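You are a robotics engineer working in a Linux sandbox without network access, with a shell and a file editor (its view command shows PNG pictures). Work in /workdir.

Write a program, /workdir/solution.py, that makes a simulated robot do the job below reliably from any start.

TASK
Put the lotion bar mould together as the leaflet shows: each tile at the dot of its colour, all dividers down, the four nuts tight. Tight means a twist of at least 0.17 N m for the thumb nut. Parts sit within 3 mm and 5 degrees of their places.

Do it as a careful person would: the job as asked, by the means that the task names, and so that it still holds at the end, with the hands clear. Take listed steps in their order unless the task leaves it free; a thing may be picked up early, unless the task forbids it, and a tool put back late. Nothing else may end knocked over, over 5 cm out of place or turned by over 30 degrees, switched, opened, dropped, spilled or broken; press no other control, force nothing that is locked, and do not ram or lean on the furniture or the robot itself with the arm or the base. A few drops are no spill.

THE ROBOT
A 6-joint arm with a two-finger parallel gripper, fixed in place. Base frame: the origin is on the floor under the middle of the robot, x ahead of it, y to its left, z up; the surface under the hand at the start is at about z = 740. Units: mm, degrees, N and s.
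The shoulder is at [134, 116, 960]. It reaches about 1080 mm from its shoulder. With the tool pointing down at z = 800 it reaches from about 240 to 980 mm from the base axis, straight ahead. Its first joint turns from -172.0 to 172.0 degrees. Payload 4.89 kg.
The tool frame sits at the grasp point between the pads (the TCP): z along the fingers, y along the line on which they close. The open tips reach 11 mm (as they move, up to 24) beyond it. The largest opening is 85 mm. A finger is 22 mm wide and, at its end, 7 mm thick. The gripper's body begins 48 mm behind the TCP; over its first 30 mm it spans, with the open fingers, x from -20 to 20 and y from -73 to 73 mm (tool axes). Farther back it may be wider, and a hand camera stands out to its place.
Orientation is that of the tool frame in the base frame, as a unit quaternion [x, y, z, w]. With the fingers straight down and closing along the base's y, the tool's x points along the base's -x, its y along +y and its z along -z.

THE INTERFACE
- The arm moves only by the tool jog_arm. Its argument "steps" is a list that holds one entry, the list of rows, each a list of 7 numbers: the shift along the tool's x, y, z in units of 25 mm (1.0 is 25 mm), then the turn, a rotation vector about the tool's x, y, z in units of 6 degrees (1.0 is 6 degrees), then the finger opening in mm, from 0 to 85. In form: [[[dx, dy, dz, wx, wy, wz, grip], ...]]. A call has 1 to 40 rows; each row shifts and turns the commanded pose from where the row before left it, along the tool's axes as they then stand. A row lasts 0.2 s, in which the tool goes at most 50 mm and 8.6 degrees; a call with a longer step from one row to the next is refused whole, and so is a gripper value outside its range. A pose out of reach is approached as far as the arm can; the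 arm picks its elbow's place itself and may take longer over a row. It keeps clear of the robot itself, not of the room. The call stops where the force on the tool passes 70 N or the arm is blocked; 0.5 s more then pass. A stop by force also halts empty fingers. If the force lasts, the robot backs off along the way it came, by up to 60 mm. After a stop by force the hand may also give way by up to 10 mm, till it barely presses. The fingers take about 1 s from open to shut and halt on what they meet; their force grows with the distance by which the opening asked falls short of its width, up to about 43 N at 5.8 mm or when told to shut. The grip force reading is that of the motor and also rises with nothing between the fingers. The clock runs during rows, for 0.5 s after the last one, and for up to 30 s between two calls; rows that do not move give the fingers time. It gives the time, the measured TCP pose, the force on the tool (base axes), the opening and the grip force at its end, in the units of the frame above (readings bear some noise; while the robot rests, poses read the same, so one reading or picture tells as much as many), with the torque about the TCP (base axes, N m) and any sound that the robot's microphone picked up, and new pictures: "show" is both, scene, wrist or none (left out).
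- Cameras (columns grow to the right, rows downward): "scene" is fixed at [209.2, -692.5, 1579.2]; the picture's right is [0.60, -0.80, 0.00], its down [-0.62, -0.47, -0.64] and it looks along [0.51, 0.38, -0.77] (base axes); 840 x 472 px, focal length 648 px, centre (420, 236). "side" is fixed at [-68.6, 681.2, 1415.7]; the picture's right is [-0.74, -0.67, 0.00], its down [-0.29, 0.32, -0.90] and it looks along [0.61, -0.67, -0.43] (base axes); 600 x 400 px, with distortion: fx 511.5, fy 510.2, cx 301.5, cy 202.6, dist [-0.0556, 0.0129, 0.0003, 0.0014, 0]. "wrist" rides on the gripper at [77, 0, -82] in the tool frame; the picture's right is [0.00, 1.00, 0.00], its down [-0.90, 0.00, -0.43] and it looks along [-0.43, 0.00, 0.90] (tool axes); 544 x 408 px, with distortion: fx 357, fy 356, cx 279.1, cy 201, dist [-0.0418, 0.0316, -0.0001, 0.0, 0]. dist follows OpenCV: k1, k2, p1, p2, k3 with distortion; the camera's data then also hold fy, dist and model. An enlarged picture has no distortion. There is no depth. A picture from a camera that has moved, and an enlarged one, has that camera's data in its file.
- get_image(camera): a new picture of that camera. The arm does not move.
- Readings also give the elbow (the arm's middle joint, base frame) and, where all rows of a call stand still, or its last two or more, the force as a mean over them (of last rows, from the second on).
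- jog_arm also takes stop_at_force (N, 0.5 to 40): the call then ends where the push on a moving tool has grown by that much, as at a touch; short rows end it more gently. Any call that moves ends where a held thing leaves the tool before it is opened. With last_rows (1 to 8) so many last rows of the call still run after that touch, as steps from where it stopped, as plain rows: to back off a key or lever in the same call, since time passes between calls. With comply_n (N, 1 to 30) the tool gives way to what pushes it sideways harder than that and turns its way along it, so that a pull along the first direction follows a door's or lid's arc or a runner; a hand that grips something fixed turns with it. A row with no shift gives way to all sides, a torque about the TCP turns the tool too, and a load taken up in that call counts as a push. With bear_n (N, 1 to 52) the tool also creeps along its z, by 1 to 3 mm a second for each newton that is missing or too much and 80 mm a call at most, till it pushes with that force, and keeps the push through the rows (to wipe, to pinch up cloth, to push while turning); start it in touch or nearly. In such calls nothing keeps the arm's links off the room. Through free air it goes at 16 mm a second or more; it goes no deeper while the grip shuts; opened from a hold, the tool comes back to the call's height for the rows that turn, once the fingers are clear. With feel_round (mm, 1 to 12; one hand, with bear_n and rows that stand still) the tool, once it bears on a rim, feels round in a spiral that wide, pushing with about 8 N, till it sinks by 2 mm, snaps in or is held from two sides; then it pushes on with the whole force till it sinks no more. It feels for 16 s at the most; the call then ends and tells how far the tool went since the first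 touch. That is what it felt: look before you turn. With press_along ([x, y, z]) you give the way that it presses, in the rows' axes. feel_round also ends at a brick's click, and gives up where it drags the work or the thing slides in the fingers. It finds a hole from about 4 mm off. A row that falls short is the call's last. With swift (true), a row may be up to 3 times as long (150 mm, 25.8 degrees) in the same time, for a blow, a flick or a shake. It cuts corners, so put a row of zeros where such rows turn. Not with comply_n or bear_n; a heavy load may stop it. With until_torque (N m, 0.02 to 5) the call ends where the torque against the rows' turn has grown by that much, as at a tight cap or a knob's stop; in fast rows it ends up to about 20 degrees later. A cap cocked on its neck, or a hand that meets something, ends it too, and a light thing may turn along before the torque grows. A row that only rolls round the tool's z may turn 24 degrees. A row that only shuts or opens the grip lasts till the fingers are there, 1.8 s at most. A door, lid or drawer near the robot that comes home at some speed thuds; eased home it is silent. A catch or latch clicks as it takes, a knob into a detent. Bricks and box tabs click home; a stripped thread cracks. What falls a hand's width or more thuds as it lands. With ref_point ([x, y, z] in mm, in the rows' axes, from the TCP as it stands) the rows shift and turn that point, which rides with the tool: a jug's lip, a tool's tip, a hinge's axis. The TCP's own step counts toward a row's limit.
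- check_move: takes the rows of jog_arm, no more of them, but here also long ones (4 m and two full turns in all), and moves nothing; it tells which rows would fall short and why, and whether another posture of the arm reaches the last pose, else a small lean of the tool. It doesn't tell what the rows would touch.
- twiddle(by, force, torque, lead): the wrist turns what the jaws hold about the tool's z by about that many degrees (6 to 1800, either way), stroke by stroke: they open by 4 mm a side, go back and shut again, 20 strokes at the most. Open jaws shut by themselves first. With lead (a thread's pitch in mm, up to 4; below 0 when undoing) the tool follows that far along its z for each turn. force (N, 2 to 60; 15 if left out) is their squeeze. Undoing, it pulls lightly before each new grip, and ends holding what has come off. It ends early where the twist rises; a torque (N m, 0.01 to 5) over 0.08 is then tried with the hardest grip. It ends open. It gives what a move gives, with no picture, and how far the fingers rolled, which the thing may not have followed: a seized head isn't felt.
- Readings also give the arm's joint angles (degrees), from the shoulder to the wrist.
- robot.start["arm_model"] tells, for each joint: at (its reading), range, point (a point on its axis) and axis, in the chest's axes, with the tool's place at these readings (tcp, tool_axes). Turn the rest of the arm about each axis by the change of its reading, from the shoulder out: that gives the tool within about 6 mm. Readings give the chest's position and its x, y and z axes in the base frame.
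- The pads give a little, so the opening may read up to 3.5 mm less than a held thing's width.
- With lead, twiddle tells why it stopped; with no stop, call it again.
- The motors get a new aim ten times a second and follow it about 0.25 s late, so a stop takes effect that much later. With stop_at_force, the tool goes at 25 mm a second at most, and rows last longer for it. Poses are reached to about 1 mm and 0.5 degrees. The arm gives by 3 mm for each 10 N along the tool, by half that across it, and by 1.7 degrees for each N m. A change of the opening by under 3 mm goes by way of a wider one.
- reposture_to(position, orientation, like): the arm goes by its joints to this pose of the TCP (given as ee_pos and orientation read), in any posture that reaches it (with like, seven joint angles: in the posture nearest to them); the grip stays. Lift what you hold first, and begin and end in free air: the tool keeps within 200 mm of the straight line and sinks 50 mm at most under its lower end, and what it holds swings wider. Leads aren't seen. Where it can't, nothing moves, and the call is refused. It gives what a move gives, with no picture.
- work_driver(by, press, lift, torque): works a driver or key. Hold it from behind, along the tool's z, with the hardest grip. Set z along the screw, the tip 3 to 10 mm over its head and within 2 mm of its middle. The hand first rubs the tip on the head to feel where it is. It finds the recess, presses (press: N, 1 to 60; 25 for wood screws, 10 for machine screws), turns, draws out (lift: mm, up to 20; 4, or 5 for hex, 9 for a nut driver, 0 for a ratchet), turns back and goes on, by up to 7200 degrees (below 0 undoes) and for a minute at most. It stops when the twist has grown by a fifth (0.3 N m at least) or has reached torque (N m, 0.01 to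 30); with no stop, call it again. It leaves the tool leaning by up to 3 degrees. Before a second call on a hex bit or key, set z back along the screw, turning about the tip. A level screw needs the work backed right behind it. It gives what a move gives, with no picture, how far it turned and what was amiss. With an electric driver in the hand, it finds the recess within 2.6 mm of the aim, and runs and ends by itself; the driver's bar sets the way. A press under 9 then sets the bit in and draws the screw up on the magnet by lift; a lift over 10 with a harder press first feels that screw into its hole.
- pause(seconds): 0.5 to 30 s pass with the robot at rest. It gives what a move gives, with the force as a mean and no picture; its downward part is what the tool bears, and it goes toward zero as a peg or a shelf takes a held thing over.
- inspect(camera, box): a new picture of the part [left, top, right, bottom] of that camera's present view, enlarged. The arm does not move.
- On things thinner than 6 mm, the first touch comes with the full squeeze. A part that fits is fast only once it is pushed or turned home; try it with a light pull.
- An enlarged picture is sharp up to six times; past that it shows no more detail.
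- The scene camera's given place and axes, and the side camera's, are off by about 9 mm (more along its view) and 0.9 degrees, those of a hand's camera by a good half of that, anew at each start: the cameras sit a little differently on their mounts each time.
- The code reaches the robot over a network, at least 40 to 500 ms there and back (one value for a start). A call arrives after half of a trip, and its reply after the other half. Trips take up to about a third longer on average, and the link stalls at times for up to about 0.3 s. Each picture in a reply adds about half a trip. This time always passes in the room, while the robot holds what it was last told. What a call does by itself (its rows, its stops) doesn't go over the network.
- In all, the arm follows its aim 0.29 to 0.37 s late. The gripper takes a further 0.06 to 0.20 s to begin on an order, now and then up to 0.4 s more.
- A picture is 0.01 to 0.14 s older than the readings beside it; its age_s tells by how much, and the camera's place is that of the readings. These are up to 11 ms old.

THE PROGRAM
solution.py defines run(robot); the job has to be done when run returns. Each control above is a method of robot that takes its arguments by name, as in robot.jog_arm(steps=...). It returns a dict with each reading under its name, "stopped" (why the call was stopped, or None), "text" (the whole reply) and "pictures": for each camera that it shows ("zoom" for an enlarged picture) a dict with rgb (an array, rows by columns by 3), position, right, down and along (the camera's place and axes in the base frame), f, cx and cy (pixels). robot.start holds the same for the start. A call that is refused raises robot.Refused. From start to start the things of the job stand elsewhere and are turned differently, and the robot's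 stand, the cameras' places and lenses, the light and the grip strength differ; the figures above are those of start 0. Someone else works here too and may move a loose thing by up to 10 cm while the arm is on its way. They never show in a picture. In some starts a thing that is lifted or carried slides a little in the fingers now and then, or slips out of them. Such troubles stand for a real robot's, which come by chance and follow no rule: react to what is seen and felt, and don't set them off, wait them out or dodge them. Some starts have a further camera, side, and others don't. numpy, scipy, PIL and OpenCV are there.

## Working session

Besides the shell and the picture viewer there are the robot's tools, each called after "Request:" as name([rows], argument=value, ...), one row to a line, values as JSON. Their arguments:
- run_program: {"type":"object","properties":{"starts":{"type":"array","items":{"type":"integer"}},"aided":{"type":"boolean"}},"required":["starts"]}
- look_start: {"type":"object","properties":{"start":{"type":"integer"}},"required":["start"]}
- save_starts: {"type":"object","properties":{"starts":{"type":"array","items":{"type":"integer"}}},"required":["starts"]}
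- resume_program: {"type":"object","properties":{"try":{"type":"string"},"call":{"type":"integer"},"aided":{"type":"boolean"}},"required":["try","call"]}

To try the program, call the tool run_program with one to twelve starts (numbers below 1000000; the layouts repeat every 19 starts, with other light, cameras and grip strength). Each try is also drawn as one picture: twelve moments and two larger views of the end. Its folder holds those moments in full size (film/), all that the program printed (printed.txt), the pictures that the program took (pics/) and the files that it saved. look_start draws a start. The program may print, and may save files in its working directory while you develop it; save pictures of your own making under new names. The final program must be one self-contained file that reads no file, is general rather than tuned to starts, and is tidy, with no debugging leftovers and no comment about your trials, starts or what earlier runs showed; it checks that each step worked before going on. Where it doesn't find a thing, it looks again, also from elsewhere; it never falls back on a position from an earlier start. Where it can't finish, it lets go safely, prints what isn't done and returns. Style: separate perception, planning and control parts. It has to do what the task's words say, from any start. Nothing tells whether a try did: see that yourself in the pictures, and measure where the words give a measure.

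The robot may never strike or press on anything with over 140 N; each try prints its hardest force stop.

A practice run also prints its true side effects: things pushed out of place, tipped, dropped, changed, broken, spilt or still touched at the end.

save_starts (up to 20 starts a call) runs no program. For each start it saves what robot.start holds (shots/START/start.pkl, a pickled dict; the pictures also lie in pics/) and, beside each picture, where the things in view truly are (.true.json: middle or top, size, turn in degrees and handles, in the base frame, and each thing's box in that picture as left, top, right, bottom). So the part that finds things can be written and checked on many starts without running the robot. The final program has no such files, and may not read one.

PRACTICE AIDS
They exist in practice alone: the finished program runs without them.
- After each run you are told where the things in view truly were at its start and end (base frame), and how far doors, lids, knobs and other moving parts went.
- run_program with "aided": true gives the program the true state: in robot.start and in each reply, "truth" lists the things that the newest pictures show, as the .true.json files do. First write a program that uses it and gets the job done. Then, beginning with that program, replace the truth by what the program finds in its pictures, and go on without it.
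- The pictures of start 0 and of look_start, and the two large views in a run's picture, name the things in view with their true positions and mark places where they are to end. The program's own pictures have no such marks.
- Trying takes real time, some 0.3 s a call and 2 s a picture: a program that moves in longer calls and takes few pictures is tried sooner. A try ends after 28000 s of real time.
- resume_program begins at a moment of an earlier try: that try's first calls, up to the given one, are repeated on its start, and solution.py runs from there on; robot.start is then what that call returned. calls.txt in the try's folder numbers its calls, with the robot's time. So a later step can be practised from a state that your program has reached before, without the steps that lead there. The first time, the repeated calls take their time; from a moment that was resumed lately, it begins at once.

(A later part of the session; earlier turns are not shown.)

```bash
cd /workdir/dev; cat src/a_geometry.py src/b_models.py src/c1_view.py
```

```text
"""Assemble the lotion bar mould in the leaflet's order: tiles, walls, dividers, nuts.

Units are mm, degrees and N. A pose is a 4 x 4 matrix, in the robot's base frame unless named otherwise.
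"""
import contextlib
import functools
import itertools
import re
from dataclasses import dataclass

import cv2
import numpy as np
from scipy import ndimage
from scipy.optimize import least_squares
from scipy.spatial import ConvexHull, QhullError
from scipy.spatial.transform import Rotation

# ======================================================================================================
# Geometry
# ======================================================================================================

X, Y, Z = np.eye(3)


class Trouble(Exception):
    """A step did not work out."""


class NoWay(Trouble):
    """No pose or path was found for a step; nothing has been touched."""


SETBACKS = (Trouble, ValueError, cv2.error, QhullError)


def pose(rotation=None, position=(0, 0, 0)):
    matrix = np.eye(4)
    if rotation is not None:
        matrix[:3, :3] = rotation
    matrix[:3, 3] = position
    return matrix


def shift(x, y, z):
    return pose(position=(x, y, z))


def turn(axis, degrees):
    return pose(cv2.Rodrigues(np.radians(degrees) * np.asarray(axis, float))[0])


def twist(vector):
    """The pose of a shift (mm) followed by a rotation vector (degrees)."""
    return pose(cv2.Rodrigues(np.radians(vector[3:6]))[0], vector[:3])


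def inverse(matrix):
    return pose(matrix[:3, :3].T, -matrix[:3, :3].T @ matrix[:3, 3])


def apply(matrix, points):
    return np.asarray(points, float) @ matrix[:3, :3].T + matrix[:3, 3]


def unit(vector):
    vector = np.asarray(vector, float)
    return vector / np.maximum(np.linalg.norm(vector, axis=-1, keepdims=True), 1e-12)


def rotation_vector(matrix):
    return Rotation.from_matrix(matrix[:3, :3]).as_rotvec(degrees=True)


def difference(first, second):
    """Distance and angle between two poses."""
    step = inverse(first) @ second
    return np.linalg.norm(step[:3, 3]), np.linalg.norm(rotation_vector(step))


def between(first, second, share):
    rotation = first[:3, :3] @ turn(rotation_vector(inverse(first) @ second), share)[:3, :3]
    return pose(rotation, first[:3, 3] + share * (second[:3, 3] - first[:3, 3]))


def angle(first, second):
    return np.degrees(np.arccos(np.clip(unit(first) @ unit(second), -1, 1)))


def wrap(degrees):
    return (degrees + 180) % 360 - 180


def heading(vector):
    return np.degrees(np.arctan2(vector[1], vector[0]))


def swing(source, goal):
    """The least rotation that takes one direction to another."""
    axis = np.cross(source, goal)
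    if np.linalg.norm(axis) < 1e-6:
        axis = np.cross(source, np.eye(3)[np.argmin(np.abs(source))])
    return turn(unit(axis), angle(source, goal))


def downward(yaw, pitch=0.0):
    """Tool orientation: fingers down, camera toward the robot at yaw 0; positive pitch draws the tips back."""
    return turn(Z, yaw) @ turn(Y, 180 + pitch)


# ======================================================================================================
# Models: the hand, the mould and its parts
# ======================================================================================================

class Solid:
    """A convex piece of a body."""

    def __init__(self, corners):
        self.corners = np.asarray(corners, float)
        hull = ConvexHull(self.corners)
        self.planes = np.unique(hull.equations.round(5), axis=0)
        self.edges = []
        for face, (vertices, neighbours) in enumerate(zip(hull.simplices, hull.neighbors)):
            for opposite, other in enumerate(neighbours):
                normals = hull.equations[[face, other], :3]
                if face < other and normals[0] @ normals[1] < 0.9995:
                    self.edges.append((*self.corners[np.delete(vertices, opposite)], normals))

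    def distance(self, points):
        """Signed distance of points from the surface, somewhat short off edges and corners."""
        return (points @ self.planes[:, :3].T + self.planes[:, 3]).max(-1)

    def hides(self, points, eye, margin):
        """Whether the solid, grown by the margin, lies between each point and the eye."""
        near = points @ self.planes[:, :3].T + self.planes[:, 3] - margin
        far = self.planes[:, :3] @ eye + self.planes[:, 3] - margin
        crossing = near / np.where(near == far, 1e-9, near - far)
        enter = np.where(near > 0, np.where(far > 0, 2, crossing), 0).max(1)
        leave = np.where((near <= 0) & (far > 0), crossing, 1).min(1)
        return enter < leave


def box(xs, ys, zs):
    return Solid(list(itertools.product(xs, ys, zs)))


def lathe(profile, sides=24, at=(0, 0)):
    """A round solid from (radius, height) pairs."""
    angles = np.linspace(0, 2 * np.pi, sides, endpoint=False)
    return Solid([(at[0] + r * np.cos(a), at[1] + r * np.sin(a), z) for r, z in profile for a in angles])


class Shape:
    """A body made of convex solids, with points along its edges."""

    def __init__(self, solids, spacing=2.5):
        self.solids = solids
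        self.corners = np.vstack([solid.corners for solid in solids])
        self.radius = np.linalg.norm(self.corners, axis=1).max()
        self.hull = Solid(self.corners)
        points, tangents, normals = [], [], []
        for solid in solids:
            for start, end, pair in solid.edges:
                length = np.linalg.norm(end - start)
                if length < 1.4:
                    continue
                count = max(int(round(length / (spacing if length > 8 else 1.6))), 1)
                shares = (np.arange(count) + 1) / (count + 1)
                along = start + shares[:, None] * (end - start)
                for other in solids:
                    along = along if other is solid else along[other.distance(along) > 0.01]
                points += list(along)
                tangents += [(end - start) / length] * len(along)
                normals += [pair] * len(along)
        self.points, self.tangents, self.normals = np.array(points), np.array(tangents), np.array(normals)
        self.sharp = np.einsum('ni,ni->n', self.normals[:, 0], self.normals[:, 1]) < 0.8

    def bottom(self, frame):
        return apply(frame, self.corners)[:, 2].min()


def rest_on(shape, rotation, x, y, level):
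    """The pose in which a shape, turned as given, stands on a level."""
    return shift(x, y, level - shape.bottom(rotation)) @ rotation


@dataclass(eq=False)
class Grip:
    """Two faces to hold a part by: the axis across them, their distance, and points that they cover."""
    axis: np.ndarray
    width: float
    faces: np.ndarray
    ample: int          # how many of these points the pads should cover
    drawback: float


def grip(axis, width, first, second, ample, drawback=0.0):
    """A grip along the x, y or z axis (0, 1, 2), on faces that span two ranges of the other axes."""
    grid = np.array(list(itertools.product(*(np.arange(low, high + 0.1, 1.0) for low, high in (first, second)))))
    return Grip(np.eye(3)[axis], width, np.insert(grid, axis, 0, axis=1), ample, drawback)


def slanted_grip(shape, degrees):
    """A last resort for a small part that lies askew in a tight spot: the pads turn it square as they shut."""
    rotation, straight = turn(X, degrees), grip(1, 0, (-11, 11), (-5, 5), 60)
    axis = apply(rotation, straight.axis)
    return Grip(axis, np.ptp(shape.corners @ axis), apply(rotation, straight.faces), straight.ample, 0.0)


@dataclass(eq=False)
class Kind:
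    """A sort of part. It is upright with its z axis up, and it is fitted by its first grip, along y."""
    name: str
    shape: Shape
    symmetries: list
    rests: list         # the directions that can point up, each with the quarter turns from there to upright
    grips: list
    entry: float        # how far above its seat it first meets the mould
    leeway: float       # how far above its seat it may be let go, to slide home by itself
    count: int          # how many of one colour the mould takes

    def rest_of(self, frame):
        """The nearest way of resting: its tilt from there, its quarter turns from upright, its up direction."""
        return min(((angle(frame[:3, :3] @ symmetry[:3, :3] @ up, Z), turns, symmetry[:3, :3] @ up)
                    for up, turns in self.rests for symmetry in self.symmetries), key=lambda rest: rest[0])

    def nearest(self, frame, reference):
        """Of the poses that look like this one, the one turned least from the reference."""
        return max((frame @ symmetry for symmetry in self.symmetries),
                   key=lambda twin: np.sum(twin[:3, :3] * reference[:3, :3]))

    def orientations(self):
        """For each way of resting, the distinct ways of being turned about the vertical."""
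        groups = []
        for up, _ in self.rests:
            fold = sum(np.allclose(symmetry[:3, :3] @ up, up) for symmetry in self.symmetries)
            groups.append([turn(Z, yaw) @ swing(up, Z) for yaw in np.arange(0, 360 / fold, 10 if fold < 3 else 360)])
        return groups


TABLE_HEIGHT = 740.0
MAT_THICKNESS = 9.0
CAMERA = pose(Rotation.from_matrix(np.array([[0, 1, 0], [-0.9032, 0, -0.4293], [-0.4293, 0, 0.9032]]).T).as_matrix(),
              (77, 0, -82))
HAND = [box((-20, 20), (-45, 45), (-95, -48)), lathe([(40, -300), (40, -78)], 8),
        box((30, 97), (-15, 15), (-118, -76)), box((-55, -30), (-22, 22), (-120, -79))]
LINK = lathe([(50, -0.5), (50, 0.5)], 8)
TABLE_TOP = box((-3000, 3000), (-3000, 3000), (0, TABLE_HEIGHT))

# The mould's frame lies in the middle of the plate's top, with x across the plate, away from the dots.
PLATE = box((-68, 68), (-125, 125), (-8, 0))
PITCH = 37.0
DOT_RADIUS = 6.5
DOTS = np.array([[-59.0, PITCH * k, 0] for k in range(-2, 3)])
DOT = lathe([(DOT_RADIUS + 1, -0.1), (DOT_RADIUS + 1, 0)], 12)
HUES = {'yellow': 47, 'green': 115, 'blue': 216, 'purple': 270, 'pink': 343}
STUDS = [(-39.0, -109.0), (39.0, -109.0), (39.0, 109.0), (-39.0, 109.0)]
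FITTINGS = ([lathe([(3, 0), (3, 44)], 8, stud) for stud in STUDS]
            + [box((-14.5, 14.5), (y - 4, y + 4), (0, 4.5)) for y in DOTS[:, 1]])
CAVITY = box((-28, 28), (-120, 120), (0, 1000))
GROOVES = PITCH * (np.arange(6) - 2.5)
WALL_OFFSET = 38.0
RACK = [box(xs, ys, (-23.2, -12)) for xs in ((-28, -10), (10, 28)) for ys in ((-12, -2.8), (2.8, 12))]


def wall_shape():
    teeth = np.concatenate([[-120], np.add.outer(GROOVES, [-3.1, 3.1]).ravel(), [120]]).reshape(-1, 2)
    height = (-16.25, 16.25)
    return Shape([box((-120, 120), (-10, 5.1), height)] + [box(xs, (5.1, 10), height) for xs in teeth], spacing=5)


def divider_shape():
    outline = [(32.35, -23.2), (32.35, 9.2), (18, 23.2)]
    return Shape([Solid([(side * x, y, z) for x, z in outline for side in (-1, 1) for y in (-2.4, 2.4)])])


def nut_shape():
    return Shape([lathe([(7.5, -12.7), (7.5, 0.9)]), lathe([(12.5, 0.9), (12.5, 11.6), (11.6, 12.7)])])


SAME = [pose()]
ANY_ROTATION = [pose(rotation) for rotation in Rotation.random(600, 0).as_matrix()]
TILE = Kind('tile', Shape([box((-15.3, 15.3), (-27, 27), (-5.2, 5.2))]), SAME + [turn(Z, 180)],
            [(Z, 0), (X, 1), (Y, 1), (-Z, 2)],
            [grip(1, 54.0, (-15, 15), (-5, 5), 170), grip(0, 30.6, (-15, 15), (-5, 5), 170, 0.1)], 5.0, 2.0, 1)
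WALL = Kind('wall', wall_shape(), SAME + [turn(Y, 180)], [(Z, 0), (X, 1), (Y, 2), (-Y, 2)],
            [grip(1, 20.0, (-90, 90), (-16, 16), 350), grip(2, 32.5, (-90, 90), (-10, 10), 300, 0.1)], 44.0, 8.0, 2)
DIVIDER = Kind('divider', divider_shape(), SAME + [turn(Z, 180)], [(Z, 0), (X, 1), (Y, 1), (-Z, 2)],
               [grip(1, 5.0, (-18, 18), (-23, 23), 500), grip(0, 64.7, (-2, 2), (-23, 9), 40, 0.1),
                grip(2, 46.4, (-18, 18), (-2, 2), 80, 0.2)], 32.5, 22.0, 6)
NUT = Kind('nut', nut_shape(), [turn(Z, yaw) for yaw in range(0, 360, 15)], [(Z, 0), (X, 1), (-Z, 2)],
           [grip(1, 25.0, (-4, 4), (1, 11), 80), grip(1, 15.0, (-3, 3), (-12, -2), 60, 0.3),
            grip(2, 25.4, (-7, 7), (-7, 7), 100, 0.5)], 11.5, 2.0, 4)
SQUEEZES = {NUT: [slanted_grip(NUT.shape, degrees) for degrees in (22.5, 45, 67.5)]}
# One face of these has hollows: its normal, the half turn to the opposite face, and rows of points in and beside them.
HOLLOWS = {TILE: (-Z, turn(Y, 180), *([[(x, y, -5.2) for x in xs] for y in range(-12, 13, 2)] for xs in ((-3, 0, 3), (-7, 7)))),
           WALL: (Y, turn(Z, 180), *([[(groove + x, 10, z) for x in xs for z in range(-10, 11, 4)] for groove in GROOVES]
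                                     for xs in ((-1.5, 0, 1.5), (-7, 7))))}
COLOURS = {colour: [TILE] for colour in HUES} | {'yellow': [TILE, NUT], 'brown': [WALL], 'white': [DIVIDER]}


@dataclass(eq=False)
class Part:
    kind: Kind
    colour: str
    frame: np.ndarray
    seated: bool = False
    sureness: float = 1.0

    @property
    def place(self):
        return self.frame[:3, 3]


def tip_reach(opening):
    """How far the finger tips stand out beyond the TCP."""
    link = 57.15
    return 24 - link + np.sqrt(link ** 2 - (opening / 2 - 6.2) ** 2)


@functools.lru_cache(maxsize=None)
def finger_solids(opening):
    """Pad, finger back and links of both fingers, in the tool frame."""
    tip, half, solids = tip_reach(opening), opening / 2, []
    for side in (-1, 1):
        links = [(half + 1, tip - 38), (half + 14, tip - 33), (half + 31, tip - 42), (half + 33, tip - 52),
                 (max(half + 28, 62), -72), (44, -95), (6, -76)]
        solids += [box((-11, 11), (side * half, side * (half + 7)), (tip - 38, tip)),
                   box((-11, 11), (side * (half + 7), side * (half + 13.5)), (tip - 38, tip - 6)),
                   Solid([(x, side * y, z) for x in (-19, 19) for y, z in links])]
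    return solids




# ======================================================================================================
# Perception
# ======================================================================================================

class View:
    """An undistorted picture of the hand camera. `mount` is the camera's true pose on the tool."""

    def __init__(self, picture, mount=CAMERA, white=(1, 1, 1), opening=85.0):
        axes = np.column_stack([picture['right'], picture['down'], picture['along']])
        self.tool = pose(Rotation.from_matrix(axes).as_matrix(), picture['position']) @ inverse(CAMERA)
        self.focal = picture['f']
        self.centre = np.array([picture['cx'], picture['cy']]) - 0.5
        self.raw = np.asarray(picture['rgb'], np.float32) / 255
        self.size = np.array(self.raw.shape[1::-1])
        self.opening = opening
        self.adjust(mount, white)

    def adjust(self, mount, white):
        self.camera = self.tool @ mount
        self.eye = self.camera[:3, 3]
        self.rgb = cv2.GaussianBlur(self.raw, (0, 0), 0.7) / np.float32(white)
        self.hue, self.saturation, self.value = cv2.split(cv2.cvtColor(self.rgb, cv2.COLOR_RGB2HSV))
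        self.maps = {}

    def project(self, points, camera=None):
        camera = self.camera if camera is None else camera
        local = (points - camera[:3, 3]) @ camera[:3, :3]
        return local[..., :2] / np.maximum(local[..., 2:], 1.0) * self.focal + self.centre

    def rays(self, pixels):
        flat = (np.asarray(pixels, float) - self.centre) / self.focal
        return np.concatenate([flat, np.ones(flat.shape[:-1] + (1,))], -1) @ self.camera[:3, :3].T

    def on_level(self, pixels, height):
        rays = self.rays(pixels)
        return self.eye + rays * (height - self.eye[2]) / np.minimum(rays[..., 2:], -1e-3)

    def scale(self, point):
        """Pixels per mm at a point."""
        return self.focal / max(apply(inverse(self.camera), point)[2], 1.0)

    def contains(self, pixels, border=2):
        return np.all((pixels >= border) & (pixels <= self.size - 1 - border), -1)

    def sample(self, image, pixels):
        grid = np.asarray(pixels, np.float32).reshape(-1, max(pixels.shape[-2], 1), 2)
        values = cv2.remap(image, grid, None, cv2.INTER_LINEAR, borderMode=cv2.BORDER_REPLICATE)
        return values.reshape(pixels.shape[:-1] + image.shape[2:])

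    def likeness(self, colour):
        """How well each pixel fits a named colour, from 0 to 1."""
        if colour not in self.maps:
            self.maps[colour] = colour_likeness(colour, self.hue, self.saturation, self.value)
        return self.maps[colour]

    def mask(self, colour):
        return self.likeness(colour) > 0.5

    def pixels_for(self, length):
        """How many pixels a length on the table takes up in the picture's middle."""
        return int(np.clip(length * self.scale(self.on_level(self.centre, TABLE_HEIGHT)), 1, 200))

    def closing(self, image, length):
        """An image with its dark patches of up to some length filled in."""
        return cv2.morphologyEx(image, cv2.MORPH_CLOSE, np.ones((self.pixels_for(length) | 1,) * 2))

    def dim(self):
        """The pixels that are darker than those around them."""
        smooth = cv2.GaussianBlur(self.raw[..., 1], (0, 0), 1.5)
        return smooth < 0.87 * self.closing(smooth, 60)

    def fingers(self):
        return finger_solids(round(self.opening)), self.tool, 0.6

    def cover(self, solids, frame, grow=0):
        """The pixels that some solids take up, grown by so many pixels."""
        mask = np.zeros(self.raw.shape[:2], np.uint8)
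        for solid in solids:
            corners = apply(frame, solid.corners)
            if apply(inverse(self.camera), corners)[:, 2].max() > 20:
                fill(mask, self.project(corners))
        return cv2.dilate(mask, np.ones((2 * grow + 1,) * 2)) > 0

    def clear(self):
        """The pixels that the fingers leave free."""
        return ~self.cover(*self.fingers()[:2], grow=5)

    def sees(self, points):
        pixels = self.project(points)
        return self.contains(pixels) & (self.sample(self.clear.astype(np.float32), pixels) > 0.5)


def fill(image, pixels, value=1):
    """Paint the convex hull of some pixels."""
    cv2.fillConvexPoly(image, cv2.convexHull(np.int32(np.clip(pixels, -8000, 8000) * 16)), value, shift=4)


def ramp(values, zero, one):
    return np.clip((values - zero) / (one - zero), 0, 1)


def colour_likeness(colour, hue, saturation, value):
    """Soft colour classes for pictures whose cast has been taken out."""
    hue = wrap(hue - 60) + 60
    if colour == 'brown':
        terms = [ramp(hue, 29, 25), ramp(hue, 0, 8), ramp(saturation, 0.14, 0.24), ramp(value, 0.8, 0.6)]
        side = [ramp(hue, 34, 29), ramp(hue, 0, 8), ramp(saturation, 0.25, 0.35), ramp(value, 0.25, 0.18)]
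        return np.maximum(np.min(terms, 0), np.min(side, 0))
    if colour == 'white':
        terms = [ramp(saturation, 0.26, 0.18), ramp(value, 0.25, 0.4),
                 np.max([ramp(np.abs(hue - 130), 50, 75), ramp(saturation, 0.04, 0.02), ramp(value, 0.72, 0.82)], 0)]
    elif colour == 'shaded':
        terms = [ramp(saturation, 0.38, 0.3), ramp(value, 0.1, 0.16), ramp(hue, 10, 20), ramp(hue, 70, 55)]
    elif colour == 'wood':
        terms = [ramp(hue, 20, 25), ramp(hue, 42, 37), ramp(saturation, 0.3, 0.38), ramp(value, 0.12, 0.18)]
    elif colour == 'mat':
        terms = [ramp(np.abs(hue - 130), 70, 50), ramp(saturation, 0.02, 0.04), ramp(saturation, 0.26, 0.2)]
    elif colour == 'yellow':
        terms = [ramp(hue + 40 * (saturation - 0.5), 36, 41), ramp(hue, 75, 65), ramp(saturation, 0.35, 0.48),
                 ramp(value, 0.06, 0.12)]
        glare = [ramp(hue, 46, 52), ramp(hue, 85, 72), ramp(saturation, 0.06, 0.1), ramp(value, 0.82, 0.9)]
        return np.maximum(np.min(terms, 0), np.min(glare, 0))
    else:
        # On faces in shade, the table's warm glow shifts green toward yellow and purple toward pink.
        unshifted = np.interp(hue % 360, (0, 70, 80, 115, 270, 328, 336, 360), (0, 70, 95, 115, 270, 290, 336, 360))
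        off = np.abs(wrap(np.where(value < 0.36, np.float32(unshifted), hue) - HUES[colour]))
        terms = [ramp(off, 30, 20), ramp(saturation, *((0.2, 0.3) if colour == 'green' else (0.14, 0.24))),
                 ramp(value, 0.04, 0.09)]
    return np.min(terms, 0)


def blobs(mask, least):
    """The pixel coordinates of each connected region with at least so many pixels."""
    _, labels, boxes, _ = cv2.connectedComponentsWithStats(np.uint8(mask), connectivity=4)
    for number, (left, top, width, height, size) in enumerate(boxes):
        if number and size >= least:
            yield np.argwhere(labels[top:top + height, left:left + width] == number)[:, ::-1] + (left, top)


def find_dots(view, level):
    """Colour, pixel and place of every round spot that is as large as a dot of the mould."""
    spots = []
    for colour in HUES:
        for pixels in blobs(ndimage.binary_opening(view.mask(colour), iterations=1), 12):
            points = view.on_level(pixels, level)
            radii = 2 * np.sqrt(np.linalg.eigvalsh(np.cov(points[:, :2].T)))
            if radii[0] > 0.65 * DOT_RADIUS and radii[1] < 1.3 * DOT_RADIUS and view.contains(pixels).all():
                spots.append((colour, pixels.mean(0), points.mean(0)))
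    return spots


def find_mould(view, level, known=None):
    """The mould's rough pose and its dots' colours, from five spots in an even row; None if not in view.

    Which way round it lies is told by the `known` order of the colours, or else by the grey of the bare plate.
    """
    spots = find_dots(view, level)
    places = np.array([spot[2] for spot in spots])
    for first, last in itertools.permutations(places, 2):
        if abs(np.linalg.norm(last - first) / (4 * PITCH) - 1) > 0.08:
            continue
        gaps = np.linalg.norm(np.linspace(first, last, 5)[:, None] - places, axis=2)
        colours = [spots[gap.argmin()][0] if gap.min() < 4 else None for gap in gaps]
        unseen = sorted(set(HUES) - set(colours))
        if len(unseen) > 1 or len(unseen) != colours.count(None):
            continue
        colours = [colour or unseen[0] for colour in colours]
        frame = shift(*(first + last) / 2) @ turn(Z, heading(last - first) - 90) @ shift(*-DOTS[2])
        inside, outside = (view.sample(view.saturation, view.project(apply(frame, DOTS + [offset, 0, 0])))
                           for offset in (22, -22))
        if colours == known if known else np.median(inside) < np.median(outside):
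            return frame, colours
    return None


def white_of(view, mould):
    """The camera's colour cast, read off the bare metal plate."""
    grid = np.array([[x, y, 0] for x in range(-45, 60, 8) for y in range(-90, 91, 12)])
    pixels = view.project(apply(mould, grid))
    colours = view.sample(view.raw, pixels[view.contains(pixels)])
    colours = colours[colours.max(1) < max(0.97, np.percentile(colours.max(1), 20) + 1e-3)]
    colours = colours[colours.sum(1) >= np.median(colours.sum(1))]
    return np.median(colours / colours.mean(1, keepdims=True), 0)


def dot_pixels(view, mould, colours):
    """The middle of each dot to a fraction of a pixel, by its index, from the rim where its colour fades."""
    found = {}
    spots = find_dots(view, mould[2, 3])
    spokes = np.linspace(0, 2 * np.pi, 40, endpoint=False)
    spokes = np.column_stack([np.cos(spokes), np.sin(spokes), 0 * spokes])
    radii = np.linspace(DOT_RADIUS - 2, DOT_RADIUS + 1.6, 37)
    chroma = view.rgb - view.rgb.mean(2, keepdims=True)
    for index, (colour, expected) in enumerate(zip(colours, apply(mould, DOTS))):
        near = [place for name, _, place in spots if name == colour and np.linalg.norm(place - expected) < 30]
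        if not near:
            continue
        middle = near[0]
        for _ in range(2):
            profiles = view.sample(chroma, view.project(middle + spokes[:, None] * radii[:, None]))
            slope = -np.gradient(profiles @ unit(profiles[:, :5].mean((0, 1))), axis=1)
            weight = np.maximum(slope - 0.5 * slope.max(1, keepdims=True), 0) + 1e-9
            rim = weight @ radii / weight.sum(1)
            circle = least_squares(lambda c: spokes[:, :2] @ c[:2] + c[2] - rim, [0, 0, DOT_RADIUS],
                                   loss='soft_l1', f_scale=0.1).x
            middle = middle + [circle[0], circle[1], 0]
        found[index] = view.project(middle)
    return found


def calibrate(views, mould, colours):
    """Fit the camera's mount and the mould's pose to the dots. Returns both and the misfit in mm."""
    sightings = [(view, dot_pixels(view, mould, colours)) for view in views]
    sightings = [(view, list(dots), np.array(list(dots.values()))) for view, dots in sightings if len(dots) >= 3]
    if len(sightings) < 5:
        raise Trouble('the dots were seen too seldom to calibrate the hand camera')

    def poses(values):
        return CAMERA @ twist(values[:6]), mould @ shift(*values[6:9]) @ turn(Z, values[9])

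    def misfit(values):
        mount, frame = poses(values)
        dots = apply(frame, DOTS)
        return np.concatenate([(view.project(dots[indices], view.tool @ mount) - pixels).ravel() / view.scale(dots[2])
                               for view, indices, pixels in sightings])

    fit = least_squares(misfit, least_squares(misfit, np.zeros(10)).x, loss='soft_l1', f_scale=0.15)
    return *poses(fit.x), np.sqrt(np.mean(fit.fun ** 2))
```

```bash
cd /workdir/dev; cat src/d_planning.py
```

```text
# ======================================================================================================
# Planning
# ======================================================================================================

@dataclass(eq=False)
class Seat:
    """Where a part belongs, in the mould's frame, and the part that has been put there."""
    name: str
    kind: Kind
    colour: str
    frame: np.ndarray
    part: Part = None


def leaflet_steps(colours):
    """The seats in the leaflet's order, given the colours of the dots."""
    tiles = [Seat(f'{colour} tile', TILE, colour, shift(0, dot[1], 5.2) @ turn(Z, 90)) for colour, dot in zip(colours, DOTS)]
    walls = [Seat(f'{name} wall', WALL, 'brown', shift(side * WALL_OFFSET, 0, 16.25) @ turn(Z, side * 90))
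             for name, side in (('far', 1), ('near', -1))]
    dividers = [Seat(f'divider {number + 1}', DIVIDER, 'white', shift(0, y, 23.2)) for number, y in enumerate(GROOVES)]
    nuts = [Seat(f'nut {number + 1}', NUT, 'yellow', shift(*stud, 45.2)) for number, stud in enumerate(STUDS)]
    return tiles + walls + dividers + nuts


class Kinematics:
    """The arm's joint angles and links for given tool poses, in the posture that it starts in."""
    LOW = np.array([-150, -85, 14, -55, 32, -163])
    HIGH = np.array([150, 100, 155, 260, 148, 163])

    def __init__(self, start):
        model = start['arm_model']
        points = np.add(model['point'], start['chest position'])
        tcp, across, along = np.add(model['tcp'], start['chest position']), unit(model['axis'][1]), unit(model['axis'][6])
        self.base, self.hand = points[0] * [1, 1, 0], (tcp - points[5]) @ along
        centre = tcp - self.hand * along
        plane = np.array([points[1], points[3], points[4], centre]) - self.base
        self.offset, plane = plane[3] @ across, plane @ np.array([np.cross(across, Z), Z]).T
        self.shoulder = plane[0]
        self.upper, self.fore, self.link = np.linalg.norm(np.diff(plane, axis=0), axis=1)

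    def solve(self, tools):
        """The joint angles, and the places of the elbow and of the three wrist joints."""
        along = tools[..., :3, 2]
        centre = tools[..., :3, 3] - self.hand * along
        x, y = np.moveaxis(centre - self.base, -1, 0)[:2]
        swivel = np.arctan2(y, x) - np.arcsin(np.minimum(self.offset / np.hypot(x, y), 1))
        ahead = np.stack([np.cos(swivel), np.sin(swivel), 0 * swivel], -1)
        across = np.cross(Z, ahead)
        out = unit(np.cross(along, across))
        corner = centre - self.link * out
        reach, rise = np.sum((corner - self.base) * ahead, -1) - self.shoulder[0], corner[..., 2] - self.shoulder[1]
        cosine = (reach ** 2 + rise ** 2 - self.upper ** 2 - self.fore ** 2) / (2 * self.upper * self.fore)
        bend = np.arccos(np.clip(cosine, -1, 1))
        lift = np.arctan2(reach, rise) - np.arctan2(self.fore * np.sin(bend), self.upper + self.fore * np.cos(bend))
        pitch = lift + bend + np.arctan2(out[..., 2], np.sum(out * ahead, -1))
        roll = np.arctan2(np.sum(out * tools[..., :3, 1], -1), -np.sum(out * tools[..., :3, 0], -1))
        joints = np.degrees(np.stack([swivel, lift, bend, pitch, np.arccos(np.sum(along * across, -1)), roll], -1))
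        elbow = (self.base + ahead * (self.shoulder[0] + self.upper * np.sin(lift))[..., None]
                 + Z * (self.shoulder[1] + self.upper * np.cos(lift))[..., None])
        return joints, (elbow, corner - self.offset * across, corner, centre)

    def strain(self, tools, joints=slice(6)):
        """How near the joints are to their limits: 0 well within them, above 1 beyond them."""
        angles = self.solve(tools)[0]
        return (1 - np.minimum(angles - self.LOW, self.HIGH - angles) / 30)[..., joints].max(-1).clip(0)

    def interpolate(self, start, goal):
        """Poses along the straight line between two, on which the last joint keeps within its range."""
        rolls = self.solve(np.array([start, goal]))[0][:, 5]
        tilt = rotation_vector(swing(start[:3, 2], goal[:3, 2]))
        count = int(max(difference(start, goal)[0] / 43, np.linalg.norm(tilt) / 5, abs(rolls[1] - rolls[0]) / 14)) + 1
        poses = []
        for share in np.arange(1, count) / count:
            tool = pose((turn(tilt, share) @ start)[:3, :3], between(start, goal, share)[:3, 3])
            poses.append(tool @ turn(Z, np.interp(share, (0, 1), rolls) - self.solve(tool)[0][5]))
        return poses + [goal]


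class Piece:
    """A solid at its place, maybe swept along a line, and the distance that it has to keep from others."""

    def __init__(self, solid, frame=pose(), margin=0.0, sweep=None):
        self.corners, self.directions = apply(frame, solid.corners), frame[:3, :3].T
        if sweep is not None:
            self.corners = np.vstack([self.corners, self.corners + sweep])
            self.directions = np.vstack([self.directions, sweep])
        self.normals, self.margin = solid.planes[:, :3] @ frame[:3, :3].T, margin
        self.bounds = np.array([self.corners.min(0) - margin, self.corners.max(0) + margin])

    def gap(self, other):
        """The widest slab that parts two pieces, less their margins."""
        directions = np.vstack([self.directions, other.directions])
        first, second = (directions[index] for index in np.triu_indices(len(directions), 1))
        crossed = first[:, [1, 2, 0]] * second[:, [2, 0, 1]] - first[:, [2, 0, 1]] * second[:, [1, 2, 0]]
        axes = unit(np.vstack([self.normals, other.normals, crossed[np.abs(crossed).max(1) > 1e-6]])).T
        own, theirs = self.corners @ axes, other.corners @ axes
        return np.maximum(own.min(0) - theirs.max(0), theirs.min(0) - own.max(0)).max() - self.margin - other.margin


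class Room:
    """The obstacles that the scene holds, but for one part."""

    def __init__(self, scene=None, part=None, pieces=(), berth=10.0):
        self.pieces = [*pieces]
        if scene:
            table = scene.table
            self.pieces += [Piece(solid, margin=-1.0) for solid in [TABLE_TOP, *table.mats]]
            self.pieces += [Piece(solid, margin=berth) for solid in table.leaflets + table.fences]
            self.pieces += [Piece(solid, scene.mould) for solid in [PLATE, *FITTINGS]]
            self.pieces += [Piece(solid, rack) for rack in scene.racks for solid in RACK]
            self.pieces += [Piece(other.kind.shape.hull, other.frame) for other in scene.parts if other is not part]
        self.bounds = np.array([piece.bounds for piece in self.pieces]).reshape(-1, 2, 3)

    def admits(self, pieces):
        for piece in pieces:
            near = np.all((self.bounds[:, 0] < piece.bounds[1]) & (self.bounds[:, 1] > piece.bounds[0]), 1)
            if any(piece.gap(self.pieces[index]) < 0 for index in np.nonzero(near)[0]):
                return False
        return True


@dataclass(eq=False)
class Hold:
    """A part in the fingers: its pose in the tool's frame, and its width between the pads."""
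    part: Part
    frame: np.ndarray
    width: float

    def tool_for(self, frame):
        return frame @ inverse(self.frame)

    def fits(self):
        """Whether the part is clear of the hand, but for where the pads hold it."""
        pads = [Piece(solid, margin=-0.8) for solid in finger_solids(round(self.width))[::3]]
        part = Room(pieces=[Piece(solid, self.frame) for solid in self.part.kind.shape.solids])
        return part.admits(pads + [Piece(solid, margin=3) for solid in HAND])


@dataclass
class Transfer:
    """How to take a part, and where it is to go."""
    hold: Hold
    opening: float
    goal: np.ndarray


@functools.lru_cache(maxsize=None)
def grasps(shape, *grips):
    """Every way to use some grips: the tool's pose in the part's frame, the width, and what speaks against it."""
    found = []
    for each in grips:
        extent = shape.corners @ each.axis
        middle = shift(*each.axis * (extent.min() + extent.max()) / 2)
        for side, roll in itertools.product((1, -1), range(0, 360, 15)):
            rotation = swing(Y, side * each.axis) @ turn(Y, roll)
            across, along = (each.faces @ rotation[:3, [0, 2]]).T
            for offset in np.array([0, 3, -3, 6, -6, 10, -10, 16, -16, 24, -24, 35, -35, 50, -50]):
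                depths = np.sort(along[np.abs(across - offset) <= 11])
                for tip in depths[0] + np.arange(3, 29, 1.0) if len(depths) else []:
                    share = np.searchsorted(depths, tip + 0.01) / each.ample
                    if share > 0.4:
                        cost = 1 - min(share, 1) + 0.003 * (tip - depths[0]) + 0.006 * abs(offset) + each.drawback
                        found.append((middle @ rotation @ shift(offset, 0, tip - tip_reach(each.width)), each.width, cost))
                    if share > 1.25:
                        break
    return tuple(np.array(column) for column in zip(*found))


class Planner:
    """Finds poses and paths that the arm can take without touching anything."""
    APPROACH = 50.0
    LIFT = 80.0
    STEEPEST = 56.0
    SAG = 12.0              # how far a part may slide down between the fingers on its way
    GAPS = (9, 6, 3.5, 2)   # how far each finger stands off a part as it comes to it
    RELEASE = (3.0,)        # how far each finger opens to let go

    def __init__(self, kinematics, scene=None):
        self.kinematics, self.scene = kinematics, scene

    def body(self, tool, opening, sweep=None, spare=0.0):
        """The pieces of the hand and of the arm behind it."""
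        pieces = [Piece(solid, tool, spare + (4 if index % 3 == 2 else 1.4), sweep)
                  for index, solid in enumerate(finger_solids(round(opening)))]
        pieces += [Piece(solid, tool, spare + 5, sweep) for solid in HAND]
        for start, end in itertools.pairwise(self.kinematics.solve(tool)[1]):
            stretch = np.diag([1, 1, np.linalg.norm(end - start) + 100, 1])
            pieces.append(Piece(LINK, shift(*(start + end) / 2) @ swing(Z, end - start) @ stretch, spare + 12, sweep))
        return pieces

    def free(self, room, tool, opening, sweep=None, spare=0.0):
        ends = np.array([tool, tool if sweep is None else shift(*sweep) @ tool])
        return self.kinematics.strain(ends).max() <= 1 and room.admits(self.body(tool, opening, sweep, spare))

    def raised(self, tool, height):
        """A pose brought up to a height, or as near to that as the arm reaches."""
        tools = np.array([shift(0, 0, lift) @ tool for lift in np.linspace(0, max(height - tool[2, 3], 0), 12)])
        return tools[max(np.nonzero(self.kinematics.strain(tools, slice(5)) <= 1.1)[0], default=-1)]

    def vias(self, start, goal, hold):
        """Lists of poses to go by, each with the gain in height that it is worth.

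        A nut is carried round the mould rather than over it, since it would be hard to get out again.
        """
        hubs = [unit((start[:3, 3] + goal[:3, 3]) * [1, 1, 0]) * radius for radius in (620, 480)]
        choices = [(0, [])] + [(40, [pose(start[:3, :3], hub), pose(goal[:3, :3], hub)]) for hub in hubs]
        choices += [(40, [shift(*hub) @ downward(heading(hub))]) for hub in hubs]
        line = apply(inverse(self.scene.mould), np.linspace(start[:3, 3], goal[:3, 3], 40)) if hold else None
        if hold and hold.part.kind is NUT and CAVITY.distance(line[0]) > 0 > CAVITY.distance(line).min():
            corners = [apply(self.scene.mould, (-120, np.clip(2 * y, -190, 190), 0)) for y in line[[0, -1], 1]]
            choices.append((-150, [pose(goal[:3, :3], corner) for corner in corners]))
        return choices

    def routes(self, start, goal, opening, hold=None):
        """Paths that go up, across as low as is safe, and down. Each is a list of legs, which are lists of poses."""
        room = Room(self.scene, hold and hold.part, berth=0.0)

        def passable(tool, sweep=None, spare=8.0):
            load = [Piece(hold.part.kind.shape.hull, shift(0, 0, -sag) @ tool @ hold.frame, spare + 1, sweep)
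                    for sag in ((0, self.SAG) if hold else ())]
            return self.kinematics.strain(tool, slice(5)) <= 1.1 and room.admits(self.body(tool, opening, sweep, spare) + load)

        heights = min(start[2, 3], goal[2, 3]) + np.cumsum(np.arange(0, 90, 8))
        for height, (_, vias) in sorted(itertools.product(heights, self.vias(start, goal, hold)),
                                        key=lambda choice: choice[0] + choice[1][0]):
            stops = [self.raised(stop, height) for stop in (start, *vias, goal)]
            if not passable(stops[0]) or not passable(stops[-1]) or not passable(goal, stops[-1][:3, 3] - goal[:3, 3], 0.0):
                continue
            legs = [self.kinematics.interpolate(*pair) for pair in itertools.pairwise(stops)]
            if all(passable(tool, (before - tool)[:3, 3]) for before, tool in itertools.pairwise(sum(legs, stops[:1]))):
                yield [stops[:1], *legs, [goal]]

    def viewpoints(self, place, distance, yaw=0.0):
        """Tool poses from which the hand camera sees a place well, the steepest views first."""
        room, bearing = Room(self.scene), heading(place)
        for pitch, aside in sorted(itertools.product((15, 0, -15, -30), (0, 40, -40, 80, -80)),
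                                   key=lambda view: abs(view[1]) / 3 - view[0]):
            tool = looking_at(place, distance, bearing + yaw + aside, pitch)
            if np.linalg.norm(apply(tool, -250 * Z)[:2]) > 240 and self.free(room, tool, 85, spare=15):
                yield tool

    def stereo(self, place, distance, yaw=0.0):
        """Two tool poses that see a place from different sides."""
        tools = list(self.viewpoints(place, distance, yaw))
        if not tools:
            raise NoWay('there is no room to look at a part')
        sights = [apply(tool, CAMERA[:3, 3]) - place for tool in tools]
        merits = [min(angle(sight, sights[0]), 36) - 0.3 * number for number, sight in enumerate(sights)]
        return [tools[int(np.argmax(merits))], tools[0]]

    def handy(self, tools, widths, floor):
        """The cost of each tool pose, infinite where it is too steep, too low, too cramped or out of reach."""
        lean = np.degrees(np.arccos(np.clip(-tools[:, 2, 2], -1, 1)))
        tips = tools[:, 2, 3] + tools[:, 2, 2] * tip_reach(widths)
        height = tips - 11 * np.abs(tools[:, 2, 0]) - (widths / 2 + 7) * np.abs(tools[:, 2, 1]) - floor
        costs = np.full(len(tools), np.inf)
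        fair = (lean < self.STEEPEST) & (np.abs(tools[:, 2, 1]) < 0.55) & (height > 0.45)
        joints, links = self.kinematics.solve(tools[fair])
        links = np.array([*links, tools[fair, :3, 3] - 100 * tools[fair, :3, 2]])
        room = np.min([solid.distance(links).min(0) for solid in self.scene.table.leaflets + self.scene.table.fences], 0)
        strain = np.maximum(self.kinematics.strain(tools[fair]), self.kinematics.strain(shift(0, 0, self.LIFT) @ tools[fair]))
        costs[fair] = np.where((strain > 1) | (room < 60), np.inf, 0.1 * strain ** 2 + lean[fair] / 200
                               + np.abs(joints[:, 5]) / 9000 + 0.2 * ramp(room, 110, 60) + 0.4 * (height[fair] < 1.6))
        return costs

    def opening_for(self, room, hold, tool, gaps):
        """The widest of some openings with which the fingers can come to a part or leave it; None if none does."""
        back = -self.APPROACH * tool[:3, 2]
        if self.free(room, tool, hold.width, self.LIFT * Z):
            for opening in np.minimum(hold.width + 2 * np.array(gaps), 85):
                if self.free(room, tool, opening, back):
                    return opening
        return None

    def transfers(self, part, goals, grips=None, tries=2500):
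        """Ways to take a part and bring it to one of some poses, the best first."""
        kind, room = part.kind, Room(self.scene, part)
        frames, widths, costs = grasps(kind.shape, *grips or kind.grips)
        twins = kind.symmetries if kind is NUT else SAME
        goals = [goal @ twin for goal in goals for twin in kind.symmetries[::6 if kind is NUT else 1]]
        picks = costs + [self.handy(part.frame @ twin @ frames, widths, kind.shape.bottom(part.frame)) for twin in twins]
        fair = np.nonzero(picks.min(0) < np.inf)[0]
        places = [self.handy(goal @ frames[fair], widths[fair], kind.shape.bottom(goal)) for goal in goals]
        totals = picks[:, None, fair] + np.array(places)
        openings, order = {}, np.argsort(totals, None)[:np.isfinite(totals).sum()]
        for twin, goal, index in zip(*np.unravel_index(order[:40 * tries], totals.shape)):
            if len(openings) > tries:
                return
            if not openings.get((twin, index), True):
                continue
            hold = Hold(part, inverse(twins[twin] @ frames[fair[index]]), widths[fair[index]])
            if (twin, index) not in openings:
                openings[twin, index] = hold.fits() and self.opening_for(room, hold, hold.tool_for(part.frame), self.GAPS)
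            frame = goals[goal] @ inverse(twins[twin])
            if not openings[twin, index]:
                continue
            if self.opening_for(room, hold, hold.tool_for(frame), self.RELEASE):
                yield Transfer(hold, openings[twin, index], frame)
            else:
                tries -= 1

    def clearings(self, part, up):
        """For some places on the bare table, the handiest first, the poses in which a part has room all round."""
        table, shape = self.scene.table, part.kind.shape
        room = Room(pieces=Room(self.scene, part).pieces[1:])
        places, used = table.cells[::10, ::10].reshape(-1, 3), []
        places = places[table.outline.distance(places) < -90]
        handiest = unit(self.scene.mould[:3, 3] * [1, 1, 0]) * 520
        for place in places[np.argsort(np.linalg.norm(places - handiest, axis=1))]:
            if any(np.linalg.norm(place - other) < 90 for other in used):
                continue
            goals = [rest_on(shape, turn(Z, yaw) @ swing(up, Z), *place) for yaw in range(0, 360, 30)]
            goals = [goal for goal in goals if room.admits([Piece(shape.hull, goal, 65)])
                     and table.outline.distance(apply(goal, shape.corners)).max() < -50]
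            if goals:
                used.append(place)
                yield goals

    def set_downs(self, hold):
        """Poses on the bare table in which a part can be let go as it is held."""
        kind, room = hold.part.kind, Room(self.scene, hold.part)
        for up, _ in kind.rests:
            for goals in itertools.islice(self.clearings(hold.part, up), 3):
                goals = [goal @ twin for goal in goals for twin in kind.symmetries]
                tools = np.array([hold.tool_for(goal) for goal in goals])
                costs = self.handy(tools, np.full(len(tools), hold.width), TABLE_HEIGHT)
                yield from (goals[index] for index in np.argsort(costs)[:np.isfinite(costs).sum()]
                            if self.opening_for(room, hold, tools[index], self.RELEASE))

    def removals(self, part, grips=None):
        """Ways to take a part to the bare table, lying as it does."""
        for goals in itertools.islice(self.clearings(part, part.kind.rest_of(part.frame)[2]), 3):
            yield from self.transfers(part, goals, grips)

    def neighbours(self, part):
        """The loose parts that may be in the way of taking one, the nearest first."""
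        piece = Piece(part.kind.shape.hull, part.frame)
        gaps = {other: piece.gap(Piece(other.kind.shape.hull, other.frame)) for other in self.scene.loose() if other is not part}
        return sorted((other for other in gaps if gaps[other] < 28), key=gaps.get)

    def drags(self, part):
        """Ways to slide a hemmed-in part to a roomier place with a finger tip on its top: tool poses and shifts."""
        hull, room, lifted = part.kind.shape.hull, Room(self.scene, part), shift(0, 0, 2) @ part.frame
        corners = apply(part.frame, hull.corners)
        top = corners[corners[:, 2] > corners[:, 2].max() - 1.5].mean(0)
        around = [piece for piece in room.pieces if piece.bounds[1, 2] > corners[:, 2].min() + 3
                  and piece.gap(Piece(hull, lifted)) < 60]

        def crowding(step):
            return sum(np.exp(-Piece(hull, shift(*step) @ lifted).gap(piece) / 10) for piece in around)

        square, before = heading(self.scene.mould[:3, 0]), crowding(np.zeros(3))
        steps = [apply(turn(Z, square + yaw), length * X) for yaw in range(0, 360, 30) for length in (3, 6, 9, 12, 16, 25, 40)]
        tools = np.array([shift(*top + tip_reach(0) * Z) @ downward(square + yaw) @ shift(x, y, 0)
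                          for x, y in sorted(itertools.product((0, -4, 4), repeat=2), key=np.linalg.norm)
                          for yaw in range(0, 360, 30)])
        for step in itertools.takewhile(lambda step: crowding(step) < before - 0.01, sorted(steps, key=crowding)):
            if room.admits([Piece(hull, lifted, -1.5, step)]):
                yield from ((tool, step) for tool in tools if self.free(room, tool, 0, step)
                            and all(self.free(room, end, 0, self.LIFT * Z) for end in (tool, shift(*step) @ tool)))

    def detours(self, part, seat, most):
        """Ways to set a part down, at most so many quarter turns from upright, from where it can be taken further."""
        for up, turns in part.kind.rests:
            for goals in itertools.islice(self.clearings(part, up), 4 if turns <= most else 0):
                found = list(itertools.islice(self.transfers(part, goals), 4))
                if not found:
                    break
                yield from (transfer for transfer in found if self.leads_on(part, transfer.goal, seat, turns))

    def leads_on(self, part, frame, seat, turns):
        """Whether a part could be brought nearer to its seat from some pose."""
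        before, part.frame = part.frame, frame
        try:
            return any(self.transfers(part, [seat])) or turns > 0 and any(self.detours(part, seat, turns - 1))
        finally:
            part.frame = before


def looking_at(place, distance, yaw, pitch, above=0.1):
    """The tool pose that shows a place to the hand camera, a little above the picture's middle and the fingers."""
    tool = downward(yaw, pitch)
    camera = tool @ CAMERA
    return shift(*place - camera[:3, 3] - distance * unit(camera[:3, 2] - above * camera[:3, 1])) @ tool
```

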